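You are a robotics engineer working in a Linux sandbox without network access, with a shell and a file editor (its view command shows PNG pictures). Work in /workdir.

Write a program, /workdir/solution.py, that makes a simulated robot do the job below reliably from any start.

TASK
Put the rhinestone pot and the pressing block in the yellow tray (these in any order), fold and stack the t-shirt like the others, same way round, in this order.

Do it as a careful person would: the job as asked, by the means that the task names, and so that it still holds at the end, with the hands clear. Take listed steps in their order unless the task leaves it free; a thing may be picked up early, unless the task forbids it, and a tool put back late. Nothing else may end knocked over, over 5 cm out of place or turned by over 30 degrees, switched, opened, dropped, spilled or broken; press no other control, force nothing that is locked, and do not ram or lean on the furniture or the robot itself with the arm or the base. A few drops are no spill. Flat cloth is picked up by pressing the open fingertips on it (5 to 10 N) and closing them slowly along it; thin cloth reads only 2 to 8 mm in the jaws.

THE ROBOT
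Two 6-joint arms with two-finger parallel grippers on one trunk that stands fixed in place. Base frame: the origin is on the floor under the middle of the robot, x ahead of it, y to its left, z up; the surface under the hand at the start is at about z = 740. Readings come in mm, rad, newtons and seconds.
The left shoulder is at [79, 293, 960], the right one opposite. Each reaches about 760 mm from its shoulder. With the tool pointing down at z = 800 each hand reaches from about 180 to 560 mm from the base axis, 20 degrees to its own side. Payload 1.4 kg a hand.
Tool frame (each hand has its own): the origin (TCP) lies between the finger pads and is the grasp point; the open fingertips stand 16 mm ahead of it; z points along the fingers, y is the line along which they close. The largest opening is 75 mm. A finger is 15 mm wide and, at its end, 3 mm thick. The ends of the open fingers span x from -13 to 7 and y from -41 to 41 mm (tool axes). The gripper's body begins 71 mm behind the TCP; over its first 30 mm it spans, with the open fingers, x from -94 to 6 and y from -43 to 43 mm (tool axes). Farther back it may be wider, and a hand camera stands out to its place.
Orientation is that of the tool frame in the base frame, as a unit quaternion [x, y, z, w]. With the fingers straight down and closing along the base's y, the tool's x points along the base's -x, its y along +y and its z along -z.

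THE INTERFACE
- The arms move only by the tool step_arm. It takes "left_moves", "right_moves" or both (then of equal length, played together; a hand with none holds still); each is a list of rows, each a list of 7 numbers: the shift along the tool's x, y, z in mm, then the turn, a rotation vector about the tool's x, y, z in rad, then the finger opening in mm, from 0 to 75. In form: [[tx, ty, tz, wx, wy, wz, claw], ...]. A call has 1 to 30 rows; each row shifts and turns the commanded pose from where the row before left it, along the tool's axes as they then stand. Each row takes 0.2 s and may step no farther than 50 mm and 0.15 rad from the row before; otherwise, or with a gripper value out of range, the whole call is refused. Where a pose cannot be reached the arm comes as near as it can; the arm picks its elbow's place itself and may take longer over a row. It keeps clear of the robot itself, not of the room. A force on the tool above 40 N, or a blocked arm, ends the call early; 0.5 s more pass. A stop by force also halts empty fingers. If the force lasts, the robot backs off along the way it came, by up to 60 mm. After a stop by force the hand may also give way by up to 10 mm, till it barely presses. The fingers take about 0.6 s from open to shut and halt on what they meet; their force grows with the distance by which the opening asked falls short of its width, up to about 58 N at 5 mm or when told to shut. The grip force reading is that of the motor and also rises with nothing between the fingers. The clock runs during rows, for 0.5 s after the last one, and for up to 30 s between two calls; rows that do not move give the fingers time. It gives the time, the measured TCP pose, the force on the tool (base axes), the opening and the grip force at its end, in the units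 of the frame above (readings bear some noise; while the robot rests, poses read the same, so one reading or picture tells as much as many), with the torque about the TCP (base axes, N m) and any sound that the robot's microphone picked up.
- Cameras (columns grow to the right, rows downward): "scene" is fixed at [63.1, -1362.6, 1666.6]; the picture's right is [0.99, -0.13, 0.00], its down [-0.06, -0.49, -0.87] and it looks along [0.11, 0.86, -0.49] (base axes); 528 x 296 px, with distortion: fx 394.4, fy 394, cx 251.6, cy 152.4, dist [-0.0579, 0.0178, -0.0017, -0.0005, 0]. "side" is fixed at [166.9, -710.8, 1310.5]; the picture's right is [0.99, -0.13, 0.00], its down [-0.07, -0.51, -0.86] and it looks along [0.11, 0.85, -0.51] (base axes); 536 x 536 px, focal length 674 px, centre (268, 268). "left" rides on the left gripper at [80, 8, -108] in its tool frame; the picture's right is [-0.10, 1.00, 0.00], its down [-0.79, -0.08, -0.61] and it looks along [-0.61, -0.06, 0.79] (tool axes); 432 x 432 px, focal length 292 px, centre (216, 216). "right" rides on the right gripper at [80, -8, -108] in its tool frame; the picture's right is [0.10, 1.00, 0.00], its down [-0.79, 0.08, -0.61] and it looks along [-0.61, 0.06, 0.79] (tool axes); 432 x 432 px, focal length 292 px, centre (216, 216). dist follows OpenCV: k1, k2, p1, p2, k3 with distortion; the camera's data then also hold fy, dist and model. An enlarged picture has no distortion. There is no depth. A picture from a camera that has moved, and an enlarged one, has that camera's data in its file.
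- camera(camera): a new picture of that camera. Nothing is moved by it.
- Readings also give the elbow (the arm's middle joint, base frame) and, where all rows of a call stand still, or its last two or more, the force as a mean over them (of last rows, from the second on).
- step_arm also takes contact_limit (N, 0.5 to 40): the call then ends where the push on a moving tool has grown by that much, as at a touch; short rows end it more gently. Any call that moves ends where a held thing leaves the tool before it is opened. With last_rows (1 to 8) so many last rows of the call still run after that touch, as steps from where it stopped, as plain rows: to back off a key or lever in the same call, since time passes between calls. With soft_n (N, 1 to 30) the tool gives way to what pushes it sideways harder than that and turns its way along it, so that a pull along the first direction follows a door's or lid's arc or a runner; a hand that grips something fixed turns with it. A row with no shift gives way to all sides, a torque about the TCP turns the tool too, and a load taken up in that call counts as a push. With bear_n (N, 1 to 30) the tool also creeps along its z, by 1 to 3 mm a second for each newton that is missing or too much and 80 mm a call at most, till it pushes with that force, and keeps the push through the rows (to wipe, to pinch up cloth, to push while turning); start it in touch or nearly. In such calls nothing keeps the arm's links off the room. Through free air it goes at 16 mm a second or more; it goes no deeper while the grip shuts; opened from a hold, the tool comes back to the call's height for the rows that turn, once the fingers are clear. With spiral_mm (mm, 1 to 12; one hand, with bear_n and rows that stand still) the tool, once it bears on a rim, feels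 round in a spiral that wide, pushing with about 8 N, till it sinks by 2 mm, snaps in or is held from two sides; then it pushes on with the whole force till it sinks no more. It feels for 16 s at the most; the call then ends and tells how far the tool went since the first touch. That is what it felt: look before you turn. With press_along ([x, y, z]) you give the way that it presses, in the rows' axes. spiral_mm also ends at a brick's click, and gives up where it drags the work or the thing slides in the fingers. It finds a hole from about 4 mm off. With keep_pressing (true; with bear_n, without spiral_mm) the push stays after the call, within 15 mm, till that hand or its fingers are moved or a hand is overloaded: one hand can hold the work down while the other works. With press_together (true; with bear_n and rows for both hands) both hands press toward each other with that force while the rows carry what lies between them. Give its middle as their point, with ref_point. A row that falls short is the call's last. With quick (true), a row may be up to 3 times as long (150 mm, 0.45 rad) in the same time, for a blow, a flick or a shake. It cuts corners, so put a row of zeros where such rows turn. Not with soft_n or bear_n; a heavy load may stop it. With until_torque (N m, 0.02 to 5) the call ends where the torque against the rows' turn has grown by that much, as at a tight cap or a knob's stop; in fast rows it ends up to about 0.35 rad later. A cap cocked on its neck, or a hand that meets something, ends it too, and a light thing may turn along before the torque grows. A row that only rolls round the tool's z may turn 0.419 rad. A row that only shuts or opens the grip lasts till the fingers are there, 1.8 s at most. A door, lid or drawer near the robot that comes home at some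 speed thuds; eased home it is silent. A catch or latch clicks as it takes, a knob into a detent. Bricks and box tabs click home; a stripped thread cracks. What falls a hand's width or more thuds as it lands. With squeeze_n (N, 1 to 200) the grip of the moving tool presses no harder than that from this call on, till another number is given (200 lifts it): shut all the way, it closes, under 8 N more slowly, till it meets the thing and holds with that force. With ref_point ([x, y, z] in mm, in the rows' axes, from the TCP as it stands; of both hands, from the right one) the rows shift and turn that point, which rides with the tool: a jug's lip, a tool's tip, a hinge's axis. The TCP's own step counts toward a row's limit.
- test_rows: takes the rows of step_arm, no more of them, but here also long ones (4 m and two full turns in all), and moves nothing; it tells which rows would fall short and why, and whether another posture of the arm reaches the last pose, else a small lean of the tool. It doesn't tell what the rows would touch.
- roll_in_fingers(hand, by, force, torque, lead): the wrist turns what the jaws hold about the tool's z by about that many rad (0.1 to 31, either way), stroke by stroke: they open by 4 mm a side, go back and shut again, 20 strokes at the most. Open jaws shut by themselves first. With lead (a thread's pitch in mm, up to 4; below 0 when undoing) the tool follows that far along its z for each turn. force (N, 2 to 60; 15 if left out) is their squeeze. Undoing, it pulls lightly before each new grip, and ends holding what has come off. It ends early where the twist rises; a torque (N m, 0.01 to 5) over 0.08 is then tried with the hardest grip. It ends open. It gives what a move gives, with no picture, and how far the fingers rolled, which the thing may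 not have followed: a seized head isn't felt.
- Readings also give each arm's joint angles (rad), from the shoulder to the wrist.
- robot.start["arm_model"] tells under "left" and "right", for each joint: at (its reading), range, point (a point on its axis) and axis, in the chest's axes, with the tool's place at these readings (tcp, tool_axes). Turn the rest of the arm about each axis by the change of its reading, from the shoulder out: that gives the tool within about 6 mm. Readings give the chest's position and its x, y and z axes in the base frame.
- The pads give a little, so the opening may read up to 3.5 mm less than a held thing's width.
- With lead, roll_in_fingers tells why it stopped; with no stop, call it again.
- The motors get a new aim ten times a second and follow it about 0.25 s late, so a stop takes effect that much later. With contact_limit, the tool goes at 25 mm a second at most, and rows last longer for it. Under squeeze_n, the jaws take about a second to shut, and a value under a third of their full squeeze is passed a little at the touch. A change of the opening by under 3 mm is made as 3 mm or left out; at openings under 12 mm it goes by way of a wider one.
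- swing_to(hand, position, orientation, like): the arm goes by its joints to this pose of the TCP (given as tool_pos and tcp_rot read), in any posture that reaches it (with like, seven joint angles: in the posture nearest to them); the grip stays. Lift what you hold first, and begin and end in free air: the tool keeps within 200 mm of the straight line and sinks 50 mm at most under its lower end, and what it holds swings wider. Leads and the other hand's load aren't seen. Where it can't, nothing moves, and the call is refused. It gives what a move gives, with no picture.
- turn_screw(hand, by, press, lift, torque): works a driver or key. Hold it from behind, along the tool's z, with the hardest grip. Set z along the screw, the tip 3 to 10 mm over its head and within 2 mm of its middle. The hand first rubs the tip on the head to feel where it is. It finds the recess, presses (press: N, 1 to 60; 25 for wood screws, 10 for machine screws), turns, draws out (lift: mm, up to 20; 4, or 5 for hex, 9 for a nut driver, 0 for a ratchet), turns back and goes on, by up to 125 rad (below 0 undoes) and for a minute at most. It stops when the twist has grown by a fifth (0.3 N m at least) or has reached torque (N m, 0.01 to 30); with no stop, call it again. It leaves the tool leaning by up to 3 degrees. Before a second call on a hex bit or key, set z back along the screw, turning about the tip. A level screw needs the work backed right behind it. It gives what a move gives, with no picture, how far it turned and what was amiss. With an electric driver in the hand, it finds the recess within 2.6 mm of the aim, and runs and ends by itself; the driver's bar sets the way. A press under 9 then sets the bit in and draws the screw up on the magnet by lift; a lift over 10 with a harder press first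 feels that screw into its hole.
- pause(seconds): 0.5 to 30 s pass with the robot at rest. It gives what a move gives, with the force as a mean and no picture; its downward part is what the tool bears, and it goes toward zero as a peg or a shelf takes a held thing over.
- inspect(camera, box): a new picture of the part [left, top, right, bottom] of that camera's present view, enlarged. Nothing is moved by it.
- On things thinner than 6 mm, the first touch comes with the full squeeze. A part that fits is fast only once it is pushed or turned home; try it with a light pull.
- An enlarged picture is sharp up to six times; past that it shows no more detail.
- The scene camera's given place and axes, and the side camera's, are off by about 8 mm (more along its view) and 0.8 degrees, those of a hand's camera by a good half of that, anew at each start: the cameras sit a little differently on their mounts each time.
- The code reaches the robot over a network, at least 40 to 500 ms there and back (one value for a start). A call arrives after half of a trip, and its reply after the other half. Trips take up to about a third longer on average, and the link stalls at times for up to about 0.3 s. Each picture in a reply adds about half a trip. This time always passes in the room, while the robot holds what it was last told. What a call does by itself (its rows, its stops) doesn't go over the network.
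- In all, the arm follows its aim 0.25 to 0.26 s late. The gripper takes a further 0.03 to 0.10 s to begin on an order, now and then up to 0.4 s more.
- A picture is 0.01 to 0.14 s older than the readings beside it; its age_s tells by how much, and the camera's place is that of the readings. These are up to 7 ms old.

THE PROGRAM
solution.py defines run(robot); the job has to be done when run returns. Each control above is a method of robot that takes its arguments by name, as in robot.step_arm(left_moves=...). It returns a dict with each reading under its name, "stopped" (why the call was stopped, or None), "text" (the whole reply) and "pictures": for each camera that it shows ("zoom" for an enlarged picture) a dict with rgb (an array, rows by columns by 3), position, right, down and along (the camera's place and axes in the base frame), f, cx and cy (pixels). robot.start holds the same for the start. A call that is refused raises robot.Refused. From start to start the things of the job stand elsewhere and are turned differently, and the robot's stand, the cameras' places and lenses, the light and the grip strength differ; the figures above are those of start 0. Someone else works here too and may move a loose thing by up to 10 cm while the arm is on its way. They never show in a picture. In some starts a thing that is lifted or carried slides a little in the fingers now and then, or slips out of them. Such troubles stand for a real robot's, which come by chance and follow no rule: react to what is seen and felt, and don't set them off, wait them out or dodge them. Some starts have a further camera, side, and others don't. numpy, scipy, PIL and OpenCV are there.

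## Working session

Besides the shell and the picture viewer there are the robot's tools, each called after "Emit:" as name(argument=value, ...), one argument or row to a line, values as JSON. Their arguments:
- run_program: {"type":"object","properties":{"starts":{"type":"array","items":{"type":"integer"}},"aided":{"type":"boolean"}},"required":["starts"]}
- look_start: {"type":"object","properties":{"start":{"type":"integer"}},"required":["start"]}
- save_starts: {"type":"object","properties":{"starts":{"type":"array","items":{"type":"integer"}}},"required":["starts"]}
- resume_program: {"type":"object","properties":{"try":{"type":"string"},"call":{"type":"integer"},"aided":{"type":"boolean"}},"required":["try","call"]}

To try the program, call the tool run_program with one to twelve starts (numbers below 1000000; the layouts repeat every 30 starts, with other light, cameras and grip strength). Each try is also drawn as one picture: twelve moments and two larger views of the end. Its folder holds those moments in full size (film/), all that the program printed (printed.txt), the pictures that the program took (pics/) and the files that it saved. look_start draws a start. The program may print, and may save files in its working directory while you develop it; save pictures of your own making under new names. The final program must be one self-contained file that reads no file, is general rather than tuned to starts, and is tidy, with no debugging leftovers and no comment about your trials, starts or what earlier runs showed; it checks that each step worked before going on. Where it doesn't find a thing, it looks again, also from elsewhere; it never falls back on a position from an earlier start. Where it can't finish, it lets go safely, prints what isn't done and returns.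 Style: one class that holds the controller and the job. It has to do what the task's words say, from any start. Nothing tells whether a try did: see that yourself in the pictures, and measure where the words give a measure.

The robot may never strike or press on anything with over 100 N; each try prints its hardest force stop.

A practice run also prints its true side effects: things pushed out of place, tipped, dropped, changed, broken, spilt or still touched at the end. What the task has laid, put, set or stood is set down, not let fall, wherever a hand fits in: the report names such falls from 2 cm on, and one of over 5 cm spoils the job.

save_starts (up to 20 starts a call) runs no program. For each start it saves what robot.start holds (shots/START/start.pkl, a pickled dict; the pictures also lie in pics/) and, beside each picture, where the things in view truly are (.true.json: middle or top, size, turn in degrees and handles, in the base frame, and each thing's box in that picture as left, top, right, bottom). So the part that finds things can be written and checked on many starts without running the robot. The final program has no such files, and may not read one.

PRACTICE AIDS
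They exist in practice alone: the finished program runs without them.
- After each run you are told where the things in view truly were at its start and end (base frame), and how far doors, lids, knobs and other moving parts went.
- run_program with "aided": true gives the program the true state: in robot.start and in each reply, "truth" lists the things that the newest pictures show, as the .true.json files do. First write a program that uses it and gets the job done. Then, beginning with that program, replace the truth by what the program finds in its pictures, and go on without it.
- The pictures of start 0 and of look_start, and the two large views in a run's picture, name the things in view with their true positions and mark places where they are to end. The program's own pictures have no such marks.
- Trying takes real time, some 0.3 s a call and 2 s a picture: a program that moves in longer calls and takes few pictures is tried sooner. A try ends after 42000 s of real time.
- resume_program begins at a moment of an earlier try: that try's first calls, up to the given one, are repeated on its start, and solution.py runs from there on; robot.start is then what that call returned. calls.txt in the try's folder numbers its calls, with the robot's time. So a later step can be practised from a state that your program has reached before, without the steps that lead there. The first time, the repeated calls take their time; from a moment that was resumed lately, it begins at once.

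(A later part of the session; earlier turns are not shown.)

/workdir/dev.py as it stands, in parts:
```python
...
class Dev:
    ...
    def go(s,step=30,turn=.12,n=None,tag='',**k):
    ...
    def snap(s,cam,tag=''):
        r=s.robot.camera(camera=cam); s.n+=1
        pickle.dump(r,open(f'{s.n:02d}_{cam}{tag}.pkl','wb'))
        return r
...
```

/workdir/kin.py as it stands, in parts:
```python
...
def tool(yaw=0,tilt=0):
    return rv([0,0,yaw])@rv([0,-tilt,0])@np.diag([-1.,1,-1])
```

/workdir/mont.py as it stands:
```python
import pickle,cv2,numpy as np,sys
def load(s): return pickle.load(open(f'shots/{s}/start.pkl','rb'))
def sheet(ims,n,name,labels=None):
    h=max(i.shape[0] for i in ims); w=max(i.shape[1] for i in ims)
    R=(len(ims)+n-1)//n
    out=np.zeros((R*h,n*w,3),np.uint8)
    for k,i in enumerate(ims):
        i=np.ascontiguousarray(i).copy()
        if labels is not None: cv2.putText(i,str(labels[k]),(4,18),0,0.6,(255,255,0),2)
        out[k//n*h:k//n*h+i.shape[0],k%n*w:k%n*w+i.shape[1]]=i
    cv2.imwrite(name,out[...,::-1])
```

View /workdir/runs/004_start14/film.png

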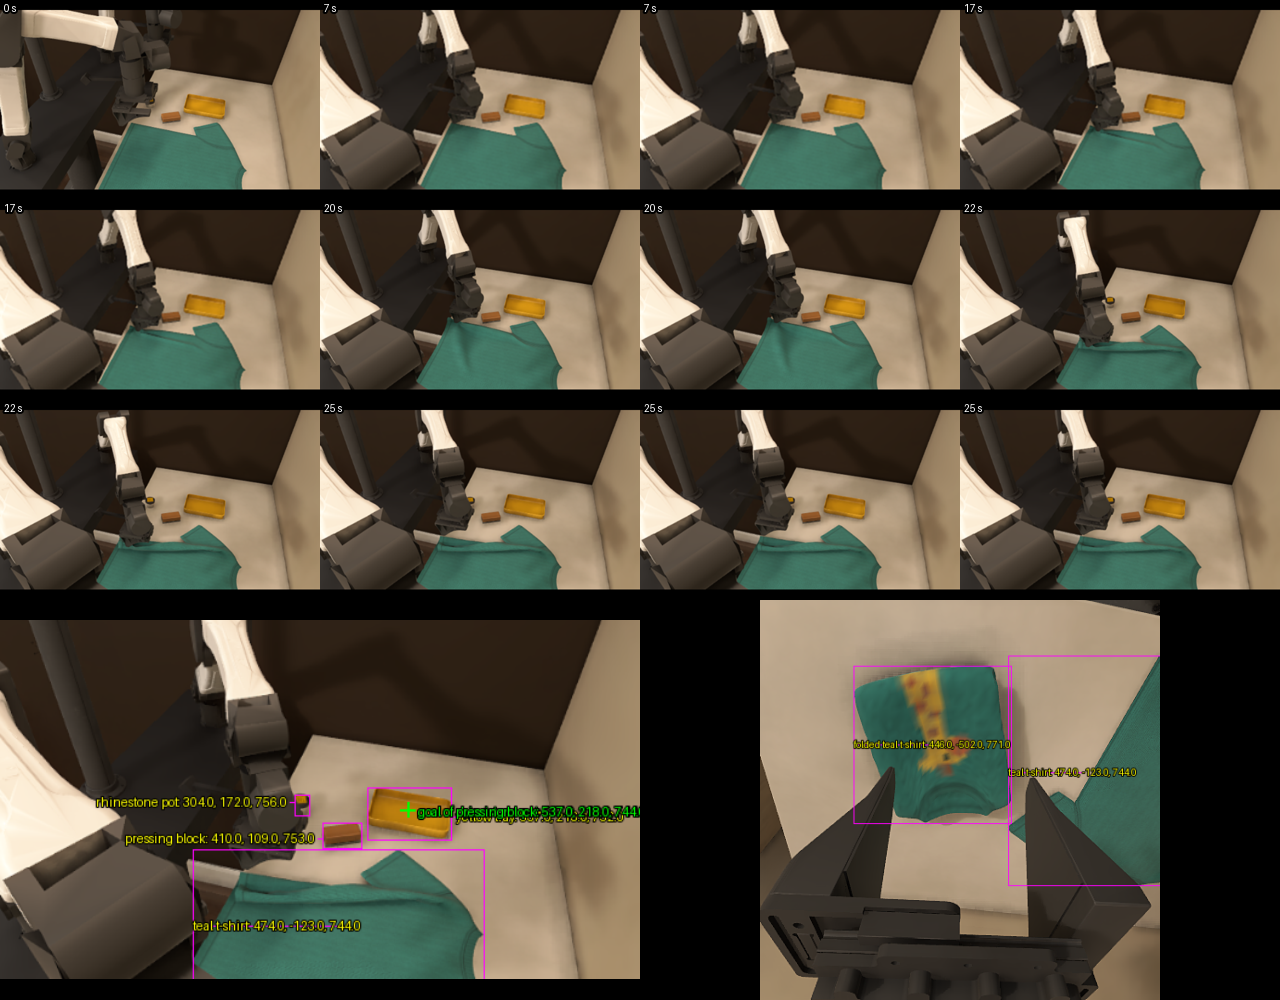

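```bash
cd /workdir; cat > sh.py <<'E'
import sys,glob,cv2,os
from mont import sheet
# usage: sh.py run ncols scale patterns...
run=glob.glob(f'runs/{int(sys.argv[1]):03d}_*'+(sys.argv[2] if sys.argv[2].startswith('start') else ''))[0]
a=[x for x in sys.argv[2:] if not x.startswith('start')]
n=int(a[0]); sc=float(a[1])
fs=[]
for p in a[2:]: fs+=sorted(glob.glob(f'{run}/pics/{p}.png') or glob.glob(f'{run}/{p}.png'))
ims=[cv2.resize(cv2.imread(f)[...,::-1],None,fx=sc,fy=sc,interpolation=cv2.INTER_AREA if sc<1 else cv2.INTER_CUBIC) for f in fs]
sheet(ims,n,'v.png',[os.path.basename(f)[:-4] for f in fs]); print(len(fs))
E
python3 sh.py 4 3 1 002_right 009_left 014_left 017_left 025_left 018_side
```

```text
6
```

View /workdir/v.png

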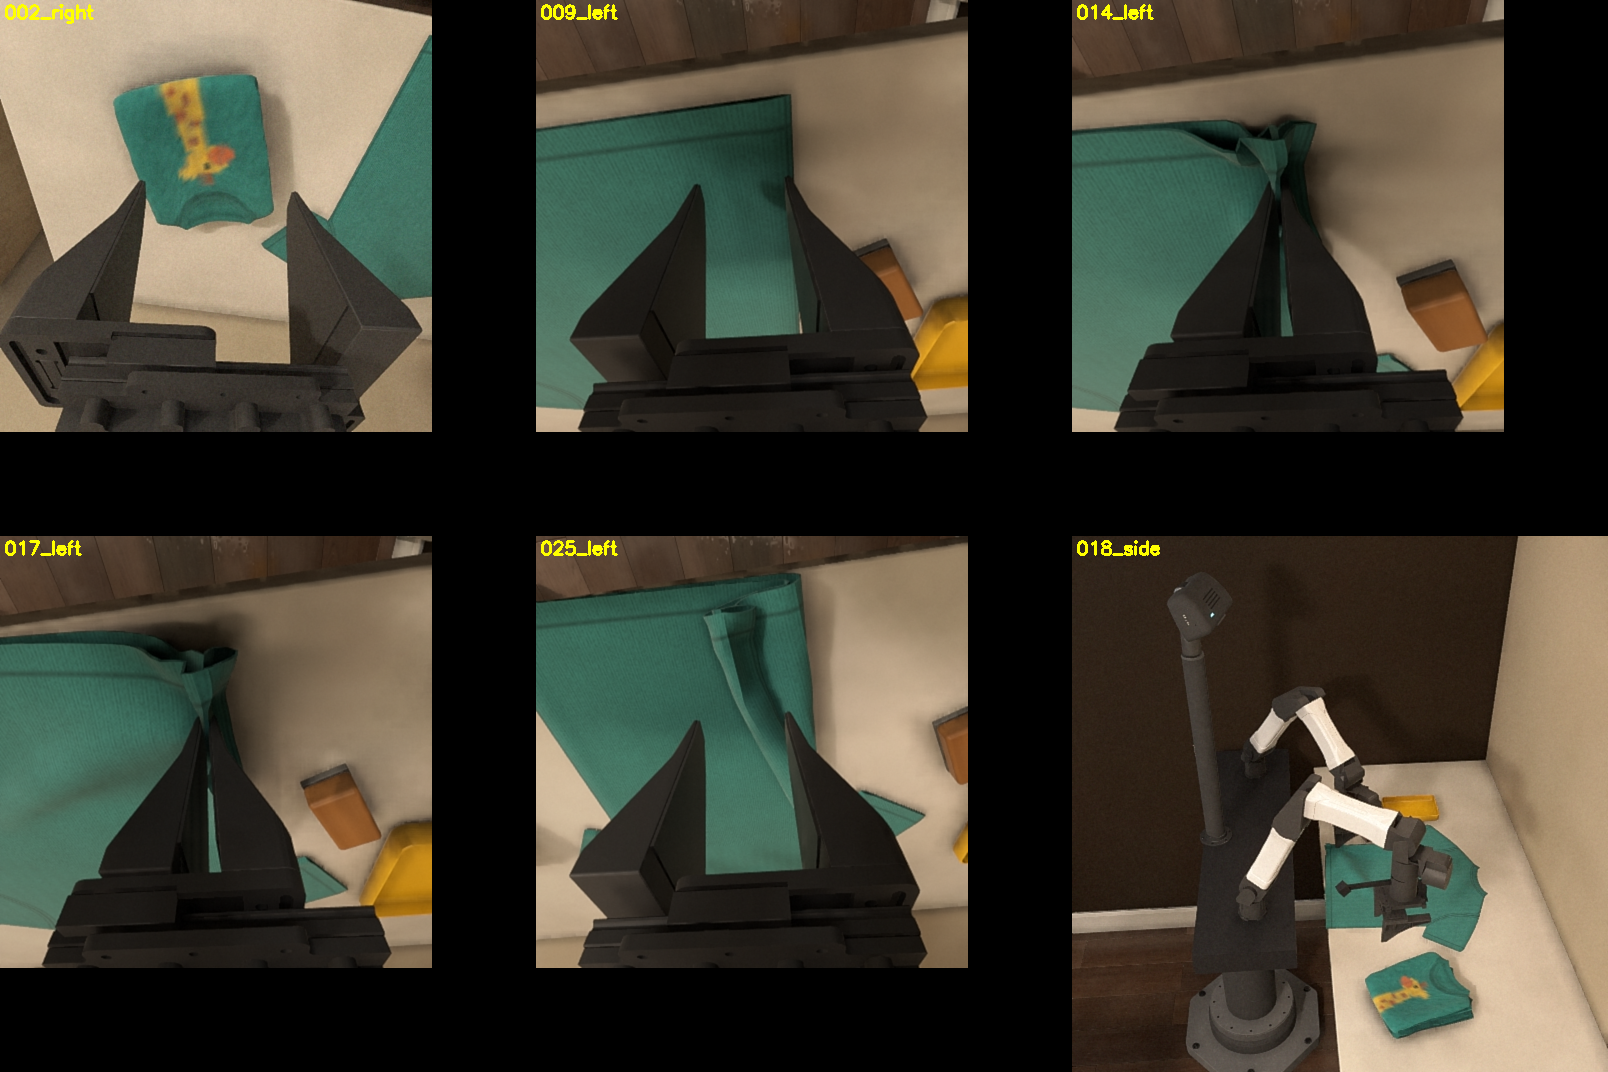

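```bash
cd /workdir; which gcc cc g++ clang; cat > t.py <<'E'
def run(robot):
    d=Dev(robot)
    D=np.radians
    T={x['name']:x for x in robot.start['truth']}
    c=np.array(T['teal t-shirt']['centre']); x0=c[0]-231; cy=c[1]
    def both(l,r,tag):
        d.go(left=(l[:3],tool(D(l[3]),D(l[4])),75),right=(r[:3],tool(D(r[3]),D(r[4])),75),tag=tag,step=45,turn=.14)
        d.go(left=(None,None,75),right=(None,None,75),n=2,tag=tag)
        d.snap('left');d.snap('right')
    both([300,400,1000,0,0],[330,-500,1000,0,0],'a')
    d.snap('scene');d.snap('side')
    both([300,200,1050,-20,0],[300,-220,1050,10,0],'b')
    both([420,200,1000,-30,15],[420,-200,1000,30,15],'c')
    both([380,cy+260,900,0,0],[380,cy-200,900,0,0],'d')
    both([540,cy+260,850,-10,30],[540,cy-200,850,10,30],'e')
    both([380,cy+240,900,-80,0],[380,cy-200,900,80,0],'f')
    both([400,cy+240,900,60,0],[400,cy-200,900,-60,0],'g')
    r=d.snap('side')
    for x in r['truth']: 
        if 'folded' in x['name']: print(x)
E
cat kin.py dev.py t.py > solution.py
```

```text
which: no gcc in (/usr/local/sbin:/usr/local/bin:/usr/sbin:/usr/bin:/sbin:/bin)
which: no cc in (/usr/local/sbin:/usr/local/bin:/usr/sbin:/usr/bin:/sbin:/bin)
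which: no g++ in (/usr/local/sbin:/usr/local/bin:/usr/sbin:/usr/bin:/sbin:/bin)
which: no clang in (/usr/local/sbin:/usr/local/bin:/usr/sbin:/usr/bin:/sbin:/bin)
```

Emit:
run_program(
  starts=[0,1,2,3,4,5,6,7,8,9,10,11],
  aided=true,
)

```text
start 0: the program ran to its end; ended at 36 s after 31 calls; force stops 0; side effects: none; picture: runs/005_start0/film.png
truly, at the start (base frame, mm): rhinestone pot middle [247.0, 198.0, 756.0], turned -102.0 degrees; yellow tray top [487.0, 168.0, 744.0], turned -90.0 degrees; pressing block middle [283.0, 103.0, 753.0], turned 147.0 degrees; teal t-shirt middle [443.0, -170.0, 742.0], its own corners (two of the hem, then the upper outer ends) [[212.0, -337.0, 742.0], [212.0, -4.0, 742.0], [558.0, 82.0, 743.0], [558.0, -422.0, 743.0]], the middle of its top edge [646.0, -170.0, 742.0], 100% lying open; yellow tray middle [487.0, 168.0, 752.0], turned -90.0 degrees
truly, at the end (base frame, mm): rhinestone pot middle [247.0, 198.0, 756.0], turned -102.0 degrees; yellow tray top [487.0, 168.0, 744.0], turned -90.0 degrees; pressing block middle [283.0, 103.0, 753.0], turned 147.0 degrees; teal t-shirt middle [443.0, -170.0, 742.0], its own corners (two of the hem, then the upper outer ends) [[212.0, -337.0, 742.0], [212.0, -4.0, 742.0], [558.0, 82.0, 743.0], [558.0, -422.0, 743.0]], the middle of its top edge [646.0, -170.0, 742.0], 100% lying open; yellow tray middle [487.0, 168.0, 752.0], turned -90.0 degrees; folded teal t-shirt middle [419.0, -584.0, 771.0], turned -62.0 degrees; folded teal t-shirt middle [431.0, -589.0, 750.0], turned -65.0 degrees
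 -102.6  -19.7] rot[-0.6  0.7 -4.2] F[-1.3, -0.4, 0.6] w75.0 g0.1 stop=None pics=[]
[14s c16.5] d left p[386.9 158.4 889.7] err[  6.9  68.4 -10.3] rot[-0.7  0.3  3. ] F[-2.5, 0.1, -0.4] w75.0 g0.1 stop=None pics=[]
[14s c16.5] d right p[ 375.  -462.4  884.5] err[ -5.  -92.4 -15.5] rot[ 1.1  0.2 -2.1] F[-1.5, 0.2, -1.0] w75.0 g0.1 stop=None pics=[]
[15s c17.8] d left p[386.8 155.7 889.2] err[  6.8  65.7 -10.8] rot[-0.7  0.6  5.2] F[-1.8, 1.7, -0.4] w75.0 g0.2 stop=None pics=[]
[15s c17.8] d right p[ 376.  -465.6  885.7] err[ -4.  -95.6 -14.3] rot[ 0.6  0.1 -2.6] F[-1.2, 1.8, 0.1] w75.0 g0.0 stop=None pics=[]
[17s c20.7] e left p[538.1 170.7 836.7] err[ -1.9  80.7 -13.3] rot[-0.5  2.4  6.4] F[-2.0, 0.9, 0.0] w75.0 g0.0 stop=None pics=[]
[17s c20.7] e right p[ 525.9 -473.9  833.3] err[ -14.1 -103.9  -16.7] rot[ 0.2  2.1 -4.4] F[-1.4, 0.5, -0.1] w75.0 g0.1 stop=None pics=[]
[18s c21.9] e left p[545.1 169.5 839.9] err[  5.1  79.5 -10.1] rot[-0.8  0.7  5.7] F[-2.5, 0.4, 0.1] w75.0 g0.1 stop=None pics=[]
[18s c21.9] e right p[ 532.3 -474.7  835.8] err[  -7.7 -104.7  -14.2] rot[ 0.   0.7 -4.2] F[-1.7, 0.6, 0.2] w75.0 g0.1 stop=None pics=[]
[21s c25.9] f left p[398.4 132.9 879.4] err[ 18.4  62.9 -20.6] rot[-0.2 -0.4  8. ] F[1.3, -0.5, 0.5] w75.0 g0.0 stop=None pics=[]
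[21s c25.9] f right p[ 384.  -464.6  877.8] err[  4.  -94.6 -22.2] rot[ 1.3 -1.2 -6.1] F[0.6, -1.1, 0.0] w75.0 g0.1 stop=None pics=[]
[22s c27.1] f left p[395.7 134.8 880. ] err[ 15.7  64.8 -20. ] rot[0.3 0.4 6.4] F[2.3, -0.5, 0.3] w75.0 g0.0 stop=None pics=[]
[22s c27.1] f right p[ 382.4 -465.8  877.9] err[  2.4 -95.8 -22.1] rot[ 0.7 -0.6 -4. ] F[1.1, -0.6, 0.1] w75.0 g0.1 stop=None pics=[]
[26s c32.7] g left p[409.4 134.7 880.1] err[  9.4  64.7 -19.9] rot[0.5 1.1 2.5] F[1.2, -1.5, 0.4] w75.0 g0.0 stop=None pics=[]
[26s c32.7] g right p[ 403.4 -463.4  885.3] err[  3.4 -93.4 -14.7] rot[-0.1 -1.1 -0.2] F[0.2, 1.0, 0.8] w75.0 g0.0 stop=None pics=[]
[27s c34.0] g left p[412.  135.  879.2] err[ 12.   65.  -20.8] rot[0.4 1.  5. ] F[2.0, -1.0, -0.3] w75.0 g0.1 stop=None pics=[]
[27s c34.0] g right p[ 404.7 -462.6  885.4] err[  4.7 -92.6 -14.6] rot[-0.1 -1.1 -2.5] F[-0.6, 0.6, -0.2] w75.0 g0.0 stop=None pics=[]
{'name': 'folded teal t-shirt', 'centre': [419.0, -584.0, 771.0], 'size': [189.0, 229.0, 21.0], 'yaw': -62.0, 'tilt': 0, 'foot_top_z': [761.0, 782.0]}
{'name': 'folded teal t-shirt', 'centre': [431.0, -589.0, 750.0], 'size': [189.0, 229.0, 21.0], 'yaw': -65.0, 'tilt': 0, 'foot_top_z': [738.0, 762.0]}

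start 1: the program ran to its end; ended at 28 s after 31 calls; force stops 0; side effects: none; picture: runs/005_start1/film.png
truly, at the start (base frame, mm): rhinestone pot middle [299.0, 292.0, 756.0], turned 113.0 degrees; yellow tray top [482.0, 294.0, 744.0], turned 62.0 degrees; pressing block middle [327.0, 201.0, 753.0], turned -105.0 degrees; teal t-shirt middle [493.0, -70.0, 742.0], its own corners (two of the hem, then the upper outer ends) [[262.0, -237.0, 742.0], [262.0, 96.0, 742.0], [608.0, 182.0, 743.0], [608.0, -322.0, 743.0]], the middle of its top edge [696.0, -70.0, 742.0], 100% lying open; yellow tray middle [482.0, 294.0, 752.0], turned 62.0 degrees
truly, at the end (base frame, mm): rhinestone pot middle [299.0, 292.0, 756.0], turned 113.0 degrees; yellow tray top [482.0, 294.0, 744.0], turned 62.0 degrees; pressing block middle [327.0, 201.0, 753.0], turned -105.0 degrees; teal t-shirt middle [493.0, -70.0, 742.0], its own corners (two of the hem, then the upper outer ends) [[262.0, -237.0, 742.0], [262.0, 96.0, 742.0], [608.0, 182.0, 743.0], [608.0, -322.0, 743.0]], the middle of its top edge [696.0, -70.0, 742.0], 100% lying open; yellow tray middle [482.0, 294.0, 752.0], turned 62.0 degrees; folded teal t-shirt middle [472.0, -455.0, 771.0], turned -106.0 degrees; folded teal t-shirt middle [479.0, -466.0, 750.0], turned -108.0 degrees
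0.  -82.7 -12.7] rot[-0.4  0.8 -3.7] F[-1.9, 0.3, -1.3] w75.0 g0.2 stop=None pics=[]
[11s c13.2] d left p[382.  258.8 890.6] err[ 2.  68.8 -9.4] rot[-0.6 -0.6  3.6] F[-0.2, 0.2, -0.7] w75.0 g0.0 stop=None pics=[]
[11s c13.2] d right p[ 384.8 -343.   896.8] err[  4.8 -73.   -3.2] rot[ 0.6 -0.9 -0.3] F[-0.2, -0.6, 1.0] w75.0 g0.0 stop=None pics=[]
[12s c14.3] d left p[384.2 257.4 889.9] err[  4.2  67.4 -10.1] rot[-0.7 -1.   5.4] F[0.8, -0.4, 1.4] w75.0 g0.1 stop=None pics=[]
[12s c14.3] d right p[ 385.8 -343.4  896.1] err[  5.8 -73.4  -3.9] rot[ 0.3 -1.1 -1.3] F[-0.1, -0.2, 0.5] w75.0 g0.2 stop=None pics=[]
[14s c16.3] e left p[517.9 271.  831.4] err[-22.1  81.  -18.6] rot[0.2 3.6 7. ] F[-1.5, -0.1, -0.3] w75.0 g0.0 stop=None pics=[]
[14s c16.3] e right p[ 525.5 -348.1  837.3] err[-14.5 -78.1 -12.7] rot[-0.   3.4 -4. ] F[-1.9, 0.9, -1.2] w75.0 g0.1 stop=None pics=[]
[15s c17.3] e left p[530.2 270.8 835.8] err[ -9.8  80.8 -14.2] rot[0.3 0.7 6.1] F[-0.8, 0.3, 0.1] w75.0 g0.0 stop=None pics=[]
[15s c17.3] e right p[ 536.4 -348.   841.1] err[ -3.6 -78.   -8.9] rot[-0.   0.8 -3.1] F[-2.3, -0.9, -0.4] w75.0 g0.1 stop=None pics=[]
[17s c20.5] f left p[391.  234.3 878.9] err[ 11.   64.3 -21.1] rot[-1.3 -0.6  8.2] F[0.9, -0.9, 0.8] w75.0 g0.1 stop=None pics=[]
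[17s c20.5] f right p[ 388.1 -340.5  881.8] err[  8.1 -70.5 -18.2] rot[ 1.2 -0.9 -5.2] F[1.6, 0.9, -0.2] w75.0 g0.0 stop=None pics=[]
[18s c21.6] f left p[388.1 237.1 879.2] err[  8.1  67.1 -20.8] rot[-0.4  0.   6.9] F[0.9, -0.3, -0.4] w75.0 g0.0 stop=None pics=[]
[18s c21.6] f right p[ 386.5 -342.3  881.8] err[  6.5 -72.3 -18.2] rot[ 0.4 -0.5 -3.5] F[1.2, -1.2, 0.7] w75.0 g0.1 stop=None pics=[]
[22s c26.3] g left p[400.3 236.4 878.6] err[  0.3  66.4 -21.4] rot[-0.1  1.   2.7] F[1.8, -1.0, 0.1] w75.0 g0.1 stop=None pics=[]
[22s c26.3] g right p[ 403.7 -342.6  883.6] err[  3.7 -72.6 -16.4] rot[0.4 0.  0.7] F[1.7, -0.1, -0.3] w75.0 g0.1 stop=None pics=[]
[22s c27.4] g left p[402.6 235.9 878.5] err[  2.6  65.9 -21.5] rot[-0.1  0.9  4.7] F[1.8, -0.2, -0.1] w75.0 g0.1 stop=None pics=[]
[22s c27.4] g right p[ 404.7 -341.7  883. ] err[  4.7 -71.7 -17. ] rot[ 0.5  0.1 -1.6] F[1.7, 0.0, -0.5] w75.0 g0.1 stop=None pics=[]
{'name': 'folded teal t-shirt', 'centre': [472.0, -455.0, 771.0], 'size': [189.0, 229.0, 21.0], 'yaw': -106.0, 'tilt': 0, 'foot_top_z': [761.0, 782.0]}
{'name': 'folded teal t-shirt', 'centre': [479.0, -466.0, 750.0], 'size': [189.0, 229.0, 21.0], 'yaw': -108.0, 'tilt': 0, 'foot_top_z': [738.0, 762.0]}

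start 2: the program ran to its end; ended at 31 s after 31 calls; force stops 0; side effects: none; picture: runs/005_start2/film.png
truly, at the start (base frame, mm): rhinestone pot middle [457.0, 309.0, 756.0], turned -174.0 degrees; yellow tray top [587.0, 218.0, 744.0], turned -90.0 degrees; pressing block middle [384.0, 151.0, 753.0], turned 147.0 degrees; teal t-shirt middle [543.0, -120.0, 742.0], its own corners (two of the hem, then the upper outer ends) [[312.0, -287.0, 742.0], [312.0, 46.0, 742.0], [658.0, 132.0, 743.0], [658.0, -372.0, 743.0]], the middle of its top edge [746.0, -120.0, 742.0], 100% lying open; yellow tray middle [587.0, 218.0, 752.0], turned -90.0 degrees
truly, at the end (base frame, mm): rhinestone pot middle [457.0, 309.0, 756.0], turned -174.0 degrees; yellow tray top [587.0, 218.0, 744.0], turned -90.0 degrees; pressing block middle [384.0, 151.0, 753.0], turned 147.0 degrees; teal t-shirt middle [543.0, -120.0, 742.0], its own corners (two of the hem, then the upper outer ends) [[312.0, -287.0, 742.0], [312.0, 46.0, 742.0], [658.0, 132.0, 743.0], [658.0, -372.0, 743.0]], the middle of its top edge [746.0, -120.0, 742.0], 100% lying open; folded teal t-shirt middle [494.0, -527.0, 771.0], turned -97.0 degrees; folded teal t-shirt middle [503.0, -542.0, 750.0], turned -100.0 degrees; yellow tray middle [587.0, 218.0, 752.0], turned -90.0 degrees
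 -18. ] rot[-0.3  0.8 -4.1] F[-2.6, -0.4, -0.8] w75.0 g0.2 stop=None pics=[]
[12s c14.3] d left p[388.  204.7 890.1] err[ 8.  64.7 -9.9] rot[-0.9 -0.5  5.2] F[-0.3, 1.2, 0.8] w75.0 g0.1 stop=None pics=[]
[12s c14.3] d right p[ 387.6 -413.8  892.3] err[  7.6 -93.8  -7.7] rot[ 0.3 -1.4 -2.5] F[-0.4, 0.7, 1.3] w75.0 g0.1 stop=None pics=[]
[13s c15.4] d left p[388.  204.5 888.9] err[  8.   64.5 -11.1] rot[-0.8 -0.6  5.7] F[0.7, -0.2, 0.3] w75.0 g0.0 stop=None pics=[]
[13s c15.4] d right p[ 387.5 -414.   892.2] err[  7.5 -94.   -7.8] rot[ 0.2 -1.4 -2.5] F[0.4, -0.3, 0.6] w75.0 g0.1 stop=None pics=[]
[15s c17.7] e left p[526.  217.2 835.1] err[-14.   77.2 -14.9] rot[-0.4  3.6  6.5] F[-1.6, -0.2, -0.6] w75.0 g0.1 stop=None pics=[]
[15s c17.7] e right p[ 522.2 -425.4  830.5] err[ -17.8 -105.4  -19.5] rot[ 0.1  3.8 -5.1] F[-1.2, 1.2, -0.1] w75.0 g0.0 stop=None pics=[]
[16s c18.9] e left p[536.9 216.4 838.7] err[ -3.1  76.4 -11.3] rot[-0.4  1.   5.5] F[-3.0, 1.0, 0.5] w75.0 g0.0 stop=None pics=[]
[16s c18.9] e right p[ 534.4 -426.9  835.1] err[  -5.6 -106.9  -14.9] rot[ 0.   0.9 -4.3] F[-1.7, 0.5, 0.8] w75.0 g0.1 stop=None pics=[]
[19s c22.4] f left p[392.2 181.2 878.8] err[ 12.2  61.2 -21.2] rot[-1.2 -0.2  8. ] F[1.0, -0.7, -0.1] w75.0 g0.0 stop=None pics=[]
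[19s c22.4] f right p[ 390.2 -412.7  876.4] err[ 10.2 -92.7 -23.6] rot[ 1.4 -0.9 -6.1] F[1.0, 0.5, -0.4] w75.0 g0.1 stop=None pics=[]
[19s c23.5] f left p[389.2 183.2 879.3] err[  9.2  63.2 -20.7] rot[-0.6  0.5  6.6] F[2.0, -0.4, 0.0] w75.0 g0.1 stop=None pics=[]
[19s c23.5] f right p[ 389.1 -414.8  876.4] err[  9.1 -94.8 -23.6] rot[ 0.6 -0.4 -4.2] F[1.5, 0.0, -0.6] w75.0 g0.0 stop=None pics=[]
[23s c28.6] g left p[403.9 184.  879.6] err[  3.9  64.  -20.4] rot[-0.1  1.6  2.4] F[1.2, -0.9, -0.2] w75.0 g0.0 stop=None pics=[]
[23s c28.6] g right p[ 405.7 -415.5  882.6] err[  5.7 -95.5 -17.4] rot[ 0.3 -0.6 -0.3] F[1.1, -1.0, 0.1] w75.0 g0.2 stop=None pics=[]
[24s c29.8] g left p[405.3 183.3 879.3] err[  5.3  63.3 -20.7] rot[-0.1  1.6  4.8] F[2.1, 0.4, -0.1] w75.0 g0.0 stop=None pics=[]
[24s c29.8] g right p[ 405.9 -414.3  881.8] err[  5.9 -94.3 -18.2] rot[ 0.3 -0.4 -2.4] F[1.6, -0.6, 0.0] w75.0 g0.1 stop=None pics=[]
{'name': 'folded teal t-shirt', 'centre': [494.0, -527.0, 771.0], 'size': [189.0, 229.0, 21.0], 'yaw': -97.0, 'tilt': 0, 'foot_top_z': [761.0, 782.0]}
{'name': 'folded teal t-shirt', 'centre': [503.0, -542.0, 750.0], 'size': [189.0, 229.0, 21.0], 'yaw': -100.0, 'tilt': 0, 'foot_top_z': [738.0, 762.0]}

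start 3: the program ran to its end; ended at 32 s after 31 calls; force stops 0; side effects: none; picture: runs/005_start3/film.png
truly, at the start (base frame, mm): rhinestone pot middle [350.0, 287.0, 756.0], turned -122.0 degrees; yellow tray top [487.0, 318.0, 744.0], turned -90.0 degrees; pressing block middle [293.0, 425.0, 753.0], turned -49.0 degrees; teal t-shirt middle [443.0, -20.0, 742.0], its own corners (two of the hem, then the upper outer ends) [[212.0, -187.0, 742.0], [212.0, 146.0, 742.0], [558.0, 232.0, 743.0], [558.0, -272.0, 743.0]], the middle of its top edge [646.0, -20.0, 742.0], 100% lying open; yellow tray middle [487.0, 318.0, 752.0], turned -90.0 degrees
truly, at the end (base frame, mm): rhinestone pot middle [350.0, 287.0, 756.0], turned -122.0 degrees; yellow tray top [487.0, 318.0, 744.0], turned -90.0 degrees; pressing block middle [293.0, 425.0, 753.0], turned -49.0 degrees; teal t-shirt middle [443.0, -20.0, 742.0], its own corners (two of the hem, then the upper outer ends) [[212.0, -187.0, 742.0], [212.0, 146.0, 742.0], [558.0, 232.0, 743.0], [558.0, -272.0, 743.0]], the middle of its top edge [646.0, -20.0, 742.0], 100% lying open; yellow tray middle [487.0, 318.0, 752.0], turned -90.0 degrees; folded teal t-shirt middle [509.0, -414.0, 771.0], turned -96.0 degrees; folded teal t-shirt middle [518.0, -428.0, 750.0], turned -99.0 degrees
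] err[  3.4 -90.1 -15.4] rot[-0.3  0.9 -3.8] F[-1.8, -0.3, -0.7] w75.0 g0.1 stop=None pics=[]
[13s c14.9] d left p[377.1 298.3 891.1] err[-2.9 58.3 -8.9] rot[-0.8 -1.1  4.5] F[-0.1, -0.1, 1.4] w75.0 g0.1 stop=None pics=[]
[13s c14.9] d right p[ 391.9 -301.8  893.1] err[ 11.9 -81.8  -6.9] rot[ 0.5 -0.8 -1.6] F[-0.1, 0.2, 1.2] w75.0 g0.1 stop=None pics=[]
[14s c16.1] d left p[377.1 298.3 890.9] err[-2.9 58.3 -9.1] rot[-0.8 -1.1  4.7] F[-0.6, 0.6, 0.9] w75.0 g0.1 stop=None pics=[]
[14s c16.1] d right p[ 392.  -301.8  892.6] err[ 12.  -81.8  -7.4] rot[ 0.5 -0.8 -2.1] F[0.1, 0.0, 0.4] w75.0 g0.1 stop=None pics=[]
[16s c18.4] e left p[520.4 317.5 834.4] err[-19.6  77.5 -15.6] rot[0.5 2.2 6.5] F[-1.2, -0.7, 0.5] w75.0 g0.0 stop=None pics=[]
[16s c18.4] e right p[ 538.2 -311.4  834.1] err[ -1.8 -91.4 -15.9] rot[-0.3  2.4 -4. ] F[-1.5, -0.2, 1.0] w75.0 g0.1 stop=None pics=[]
[16s c19.5] e left p[526.6 317.3 836.6] err[-13.4  77.3 -13.4] rot[0.3 0.7 6. ] F[-2.9, 0.2, 0.1] w75.0 g0.0 stop=None pics=[]
[16s c19.5] e right p[ 545.  -311.5  836.3] err[  5.  -91.5 -13.7] rot[-0.2  0.6 -3.5] F[-1.7, -0.1, 0.4] w75.0 g0.0 stop=None pics=[]
[19s c23.1] f left p[381.4 279.3 879.5] err[  1.4  59.3 -20.5] rot[-1.  -0.2  7.2] F[1.5, 0.2, 0.4] w75.0 g0.1 stop=None pics=[]
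[19s c23.1] f right p[ 395.5 -304.   880.1] err[ 15.5 -84.  -19.9] rot[ 0.9 -0.7 -5. ] F[1.1, -0.5, -1.2] w75.0 g0.1 stop=None pics=[]
[20s c24.2] f left p[380.9 281.  879.7] err[  0.9  61.  -20.3] rot[-0.5 -0.   6.4] F[1.4, -0.9, -0.8] w75.0 g0.1 stop=None pics=[]
[20s c24.2] f right p[ 394.5 -305.1  880.8] err[ 14.5 -85.1 -19.2] rot[ 0.5 -0.5 -3.8] F[1.6, 0.0, 0.0] w75.0 g0.1 stop=None pics=[]
[24s c29.6] g left p[395.  281.9 879.2] err[ -5.   61.9 -20.8] rot[-0.3  0.9  4.1] F[2.0, -0.6, 0.4] w75.0 g0.1 stop=None pics=[]
[24s c29.6] g right p[ 407.8 -302.6  880.1] err[  7.8 -82.6 -19.9] rot[ 0.4  1.  -1.5] F[1.7, -0.8, 0.1] w75.0 g0.0 stop=None pics=[]
[25s c30.7] g left p[395.5 282.7 879.3] err[ -4.5  62.7 -20.7] rot[-0.4  1.   4.8] F[2.0, -0.8, -0.6] w75.0 g0.1 stop=None pics=[]
[25s c30.7] g right p[ 408.3 -302.8  880.2] err[  8.3 -82.8 -19.8] rot[ 0.5  0.8 -2.2] F[1.6, 0.2, -0.2] w75.0 g0.1 stop=None pics=[]
{'name': 'folded teal t-shirt', 'centre': [509.0, -414.0, 771.0], 'size': [189.0, 229.0, 21.0], 'yaw': -96.0, 'tilt': 0, 'foot_top_z': [761.0, 782.0]}
{'name': 'folded teal t-shirt', 'centre': [518.0, -428.0, 750.0], 'size': [189.0, 229.0, 21.0], 'yaw': -99.0, 'tilt': 0, 'foot_top_z': [738.0, 762.0]}

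start 4: the program ran to its end; ended at 36 s after 31 calls; force stops 0; side effects: none; picture: runs/005_start4/film.png
truly, at the start (base frame, mm): rhinestone pot middle [345.0, 410.0, 756.0], turned 151.0 degrees; yellow tray top [487.0, 318.0, 744.0], turned -90.0 degrees; pressing block middle [311.0, 236.0, 753.0], turned -24.0 degrees; teal t-shirt middle [443.0, -20.0, 742.0], its own corners (two of the hem, then the upper outer ends) [[212.0, -187.0, 742.0], [212.0, 146.0, 742.0], [558.0, 232.0, 743.0], [558.0, -272.0, 743.0]], the middle of its top edge [646.0, -20.0, 742.0], 100% lying open; yellow tray middle [487.0, 318.0, 752.0], turned -90.0 degrees
truly, at the end (base frame, mm): rhinestone pot middle [345.0, 410.0, 756.0], turned 151.0 degrees; yellow tray top [487.0, 318.0, 744.0], turned -90.0 degrees; pressing block middle [311.0, 236.0, 753.0], turned -24.0 degrees; teal t-shirt middle [443.0, -20.0, 742.0], its own corners (two of the hem, then the upper outer ends) [[212.0, -187.0, 742.0], [212.0, 146.0, 742.0], [558.0, 232.0, 743.0], [558.0, -272.0, 743.0]], the middle of its top edge [646.0, -20.0, 742.0], 100% lying open; yellow tray middle [487.0, 318.0, 752.0], turned -90.0 degrees; folded teal t-shirt middle [416.0, -431.0, 771.0], turned -97.0 degrees; folded teal t-shirt middle [425.0, -446.0, 750.0], turned -100.0 degrees
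9] err[  2.6 -89.3 -16.1] rot[-0.6  0.8 -3.9] F[-1.8, 0.2, 0.3] w75.0 g0.0 stop=None pics=[]
[13s c16.8] d left p[377.1 302.6 891. ] err[-2.9 62.6 -9. ] rot[-0.8 -0.9  4.1] F[0.1, 0.3, 1.1] w75.0 g0.1 stop=None pics=[]
[13s c16.8] d right p[ 389.1 -301.1  892. ] err[  9.1 -81.1  -8. ] rot[ 0.5 -1.  -1.3] F[0.0, -0.6, 0.7] w75.0 g0.1 stop=None pics=[]
[14s c18.1] d left p[377.8 302.3 890.8] err[-2.2 62.3 -9.2] rot[-0.7 -1.   4.7] F[0.6, -0.3, 0.1] w75.0 g0.1 stop=None pics=[]
[14s c18.1] d right p[ 389.5 -300.8  891.5] err[  9.5 -80.8  -8.5] rot[ 0.5 -1.  -2.1] F[-0.7, -0.4, -0.1] w75.0 g0.0 stop=None pics=[]
[17s c21.2] e left p[529.8 318.7 837.9] err[-10.2  78.7 -12.1] rot[0.2 0.7 6.5] F[-1.3, -0.2, 1.0] w75.0 g0.1 stop=None pics=[]
[17s c21.2] e right p[ 540.8 -311.2  836.4] err[  0.8 -91.2 -13.6] rot[-0.5  0.8 -3.6] F[-2.2, 0.4, 0.5] w75.0 g0.1 stop=None pics=[]
[18s c22.4] e left p[531.7 319.  838.4] err[ -8.3  79.  -11.6] rot[0.1 0.2 6.5] F[-0.4, -0.6, 0.3] w75.0 g0.1 stop=None pics=[]
[18s c22.4] e right p[ 543.5 -311.4  837.5] err[  3.5 -91.4 -12.5] rot[-0.6  0.2 -3.5] F[-1.2, 0.7, 0.5] w75.0 g0.1 stop=None pics=[]
[21s c26.4] f left p[384.2 281.6 879.4] err[  4.2  61.6 -20.6] rot[-1.3 -0.8  8.2] F[1.6, 0.2, -0.3] w75.0 g0.0 stop=None pics=[]
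[21s c26.4] f right p[ 394.3 -301.4  878.5] err[ 14.3 -81.4 -21.5] rot[ 1.2 -0.6 -5.7] F[1.4, 0.2, 0.5] w75.0 g0.0 stop=None pics=[]
[21s c27.6] f left p[382.1 282.8 880.2] err[  2.1  62.8 -19.8] rot[-0.6 -0.2  6.7] F[3.5, -1.2, 0.1] w75.0 g0.0 stop=None pics=[]
[21s c27.6] f right p[ 392.3 -303.8  878.9] err[ 12.3 -83.8 -21.1] rot[ 0.4  0.  -4.2] F[1.5, 0.0, -0.6] w75.0 g0.0 stop=None pics=[]
[25s c33.1] g left p[397.4 283.7 880.8] err[ -2.6  63.7 -19.2] rot[-0.5  0.8  2.8] F[1.3, -0.5, -0.2] w75.0 g0.0 stop=None pics=[]
[25s c33.1] g right p[ 407.3 -302.4  877.8] err[  7.3 -82.4 -22.2] rot[ 0.6  1.2 -0. ] F[2.7, 0.1, -1.4] w75.0 g0.0 stop=None pics=[]
[26s c34.3] g left p[398.7 284.5 880.6] err[ -1.3  64.5 -19.4] rot[-0.5  0.8  5.1] F[1.5, -0.1, 0.4] w75.0 g0.1 stop=None pics=[]
[26s c34.3] g right p[ 408.7 -301.7  878.7] err[  8.7 -81.7 -21.3] rot[ 0.5  1.1 -2.1] F[2.0, -0.4, -0.5] w75.0 g0.0 stop=None pics=[]
{'name': 'folded teal t-shirt', 'centre': [416.0, -431.0, 771.0], 'size': [189.0, 229.0, 21.0], 'yaw': -97.0, 'tilt': 0, 'foot_top_z': [761.0, 782.0]}
{'name': 'folded teal t-shirt', 'centre': [425.0, -446.0, 750.0], 'size': [189.0, 229.0, 21.0], 'yaw': -100.0, 'tilt': 0, 'foot_top_z': [738.0, 762.0]}

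start 5: the program ran to its end; ended at 24 s after 31 calls; force stops 0; side effects: none; picture: runs/005_start5/film.png
truly, at the start (base frame, mm): rhinestone pot middle [334.0, 239.0, 756.0], turned 15.0 degrees; yellow tray top [537.0, 218.0, 744.0], turned -90.0 degrees; pressing block middle [370.0, 146.0, 753.0], turned -131.0 degrees; teal t-shirt middle [493.0, -120.0, 742.0], its own corners (two of the hem, then the upper outer ends) [[262.0, -287.0, 742.0], [262.0, 46.0, 742.0], [608.0, 132.0, 743.0], [608.0, -372.0, 743.0]], the middle of its top edge [696.0, -120.0, 742.0], 100% lying open; yellow tray middle [537.0, 218.0, 752.0], turned -90.0 degrees
truly, at the end (base frame, mm): rhinestone pot middle [334.0, 239.0, 756.0], turned 15.0 degrees; yellow tray top [537.0, 218.0, 744.0], turned -90.0 degrees; pressing block middle [370.0, 146.0, 753.0], turned -131.0 degrees; teal t-shirt middle [493.0, -120.0, 742.0], its own corners (two of the hem, then the upper outer ends) [[262.0, -287.0, 742.0], [262.0, 46.0, 742.0], [608.0, 132.0, 743.0], [608.0, -372.0, 743.0]], the middle of its top edge [696.0, -120.0, 742.0], 100% lying open; folded teal t-shirt middle [439.0, -488.0, 771.0], turned -94.0 degrees; folded teal t-shirt middle [448.0, -500.0, 750.0], turned -97.0 degrees; yellow tray middle [537.0, 218.0, 752.0], turned -90.0 degrees
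r[  0.6 -92.4 -15.8] rot[-0.8  0.8 -4.1] F[-1.4, 1.1, -0.2] w74.9 g0.0 stop=None pics=[]
[11s c11.2] d left p[384.5 195.4 893.9] err[ 4.5 55.4 -6.1] rot[-0.9 -0.7  2.2] F[0.6, -0.8, -1.0] w74.9 g0.2 stop=None pics=[]
[11s c11.2] d right p[ 384.1 -400.8  893.4] err[  4.1 -80.8  -6.6] rot[ 0.6 -1.4 -1.1] F[-1.4, -0.9, 0.3] w74.9 g0.1 stop=None pics=[]
[11s c12.2] d left p[385.6 193.9 892.8] err[ 5.6 53.9 -7.2] rot[-0.8 -0.8  4.5] F[-1.0, 0.5, 0.8] w74.9 g0.0 stop=None pics=[]
[11s c12.2] d right p[ 384.3 -402.3  892.5] err[  4.3 -82.3  -7.5] rot[ 0.2 -1.3 -2.4] F[-0.2, 0.5, 0.7] w74.9 g0.0 stop=None pics=[]
[13s c13.8] e left p[524.7 202.8 834.9] err[-15.3  62.8 -15.1] rot[-0.3  3.5  5.6] F[-1.6, 0.5, -0.2] w74.9 g0.0 stop=None pics=[]
[13s c13.8] e right p[ 523.9 -412.   834.3] err[-16.1 -92.  -15.7] rot[-0.3  3.2 -4.8] F[-1.3, 0.4, -0.4] w74.9 g0.0 stop=None pics=[]
[14s c14.8] e left p[536.2 201.5 838. ] err[ -3.8  61.5 -12. ] rot[-0.4  0.8  4.5] F[-2.4, 0.3, 0.8] w74.9 g0.1 stop=None pics=[]
[14s c14.8] e right p[ 534.7 -413.2  838.3] err[ -5.3 -93.2 -11.7] rot[-0.4  0.6 -4. ] F[-1.4, 1.2, -0.4] w74.9 g0.2 stop=None pics=[]
[16s c17.6] f left p[394.2 170.5 880.1] err[ 14.2  50.5 -19.9] rot[-1.3 -0.6  7.2] F[1.6, -1.3, 0.6] w74.9 g0.0 stop=None pics=[]
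[16s c17.6] f right p[ 389.7 -402.7  880.4] err[  9.7 -82.7 -19.6] rot[ 1.5 -0.9 -5.8] F[0.9, 0.5, 0.4] w74.9 g0.0 stop=None pics=[]
[17s c18.6] f left p[391.2 173.4 880.5] err[ 11.2  53.4 -19.5] rot[-0.6  0.2  5.6] F[2.5, -0.8, -0.9] w74.9 g0.1 stop=None pics=[]
[17s c18.6] f right p[ 388.2 -404.8  880.6] err[  8.2 -84.8 -19.4] rot[ 0.9 -0.5 -3.9] F[1.6, -0.4, 0.0] w74.9 g0.0 stop=None pics=[]
[20s c23.0] g left p[403.5 172.4 881.1] err[  3.5  52.4 -18.9] rot[0.  1.1 1.6] F[2.2, -0.5, 0.0] w74.9 g0.0 stop=None pics=[]
[20s c23.0] g right p[ 404.6 -402.2  885.6] err[  4.6 -82.2 -14.4] rot[ 0.5 -0.5  0.3] F[1.0, 0.4, -0.3] w74.9 g0.1 stop=None pics=[]
[21s c23.9] g left p[405.6 171.6 881. ] err[  5.6  51.6 -19. ] rot[-0.   0.8  3.9] F[2.9, -0.5, -0.2] w74.9 g0.0 stop=None pics=[]
[21s c23.9] g right p[ 405.8 -401.8  885.5] err[  5.8 -81.8 -14.5] rot[ 0.5 -0.5 -2.2] F[1.3, -0.5, 0.5] w74.9 g0.0 stop=None pics=[]
{'name': 'folded teal t-shirt', 'centre': [439.0, -488.0, 771.0], 'size': [189.0, 229.0, 21.0], 'yaw': -94.0, 'tilt': 0, 'foot_top_z': [761.0, 782.0]}
{'name': 'folded teal t-shirt', 'centre': [448.0, -500.0, 750.0], 'size': [189.0, 229.0, 21.0], 'yaw': -97.0, 'tilt': 0, 'foot_top_z': [738.0, 762.0]}

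start 6: the program ran to its end; ended at 28 s after 31 calls; force stops 0; side effects: none; picture: runs/005_start6/film.png
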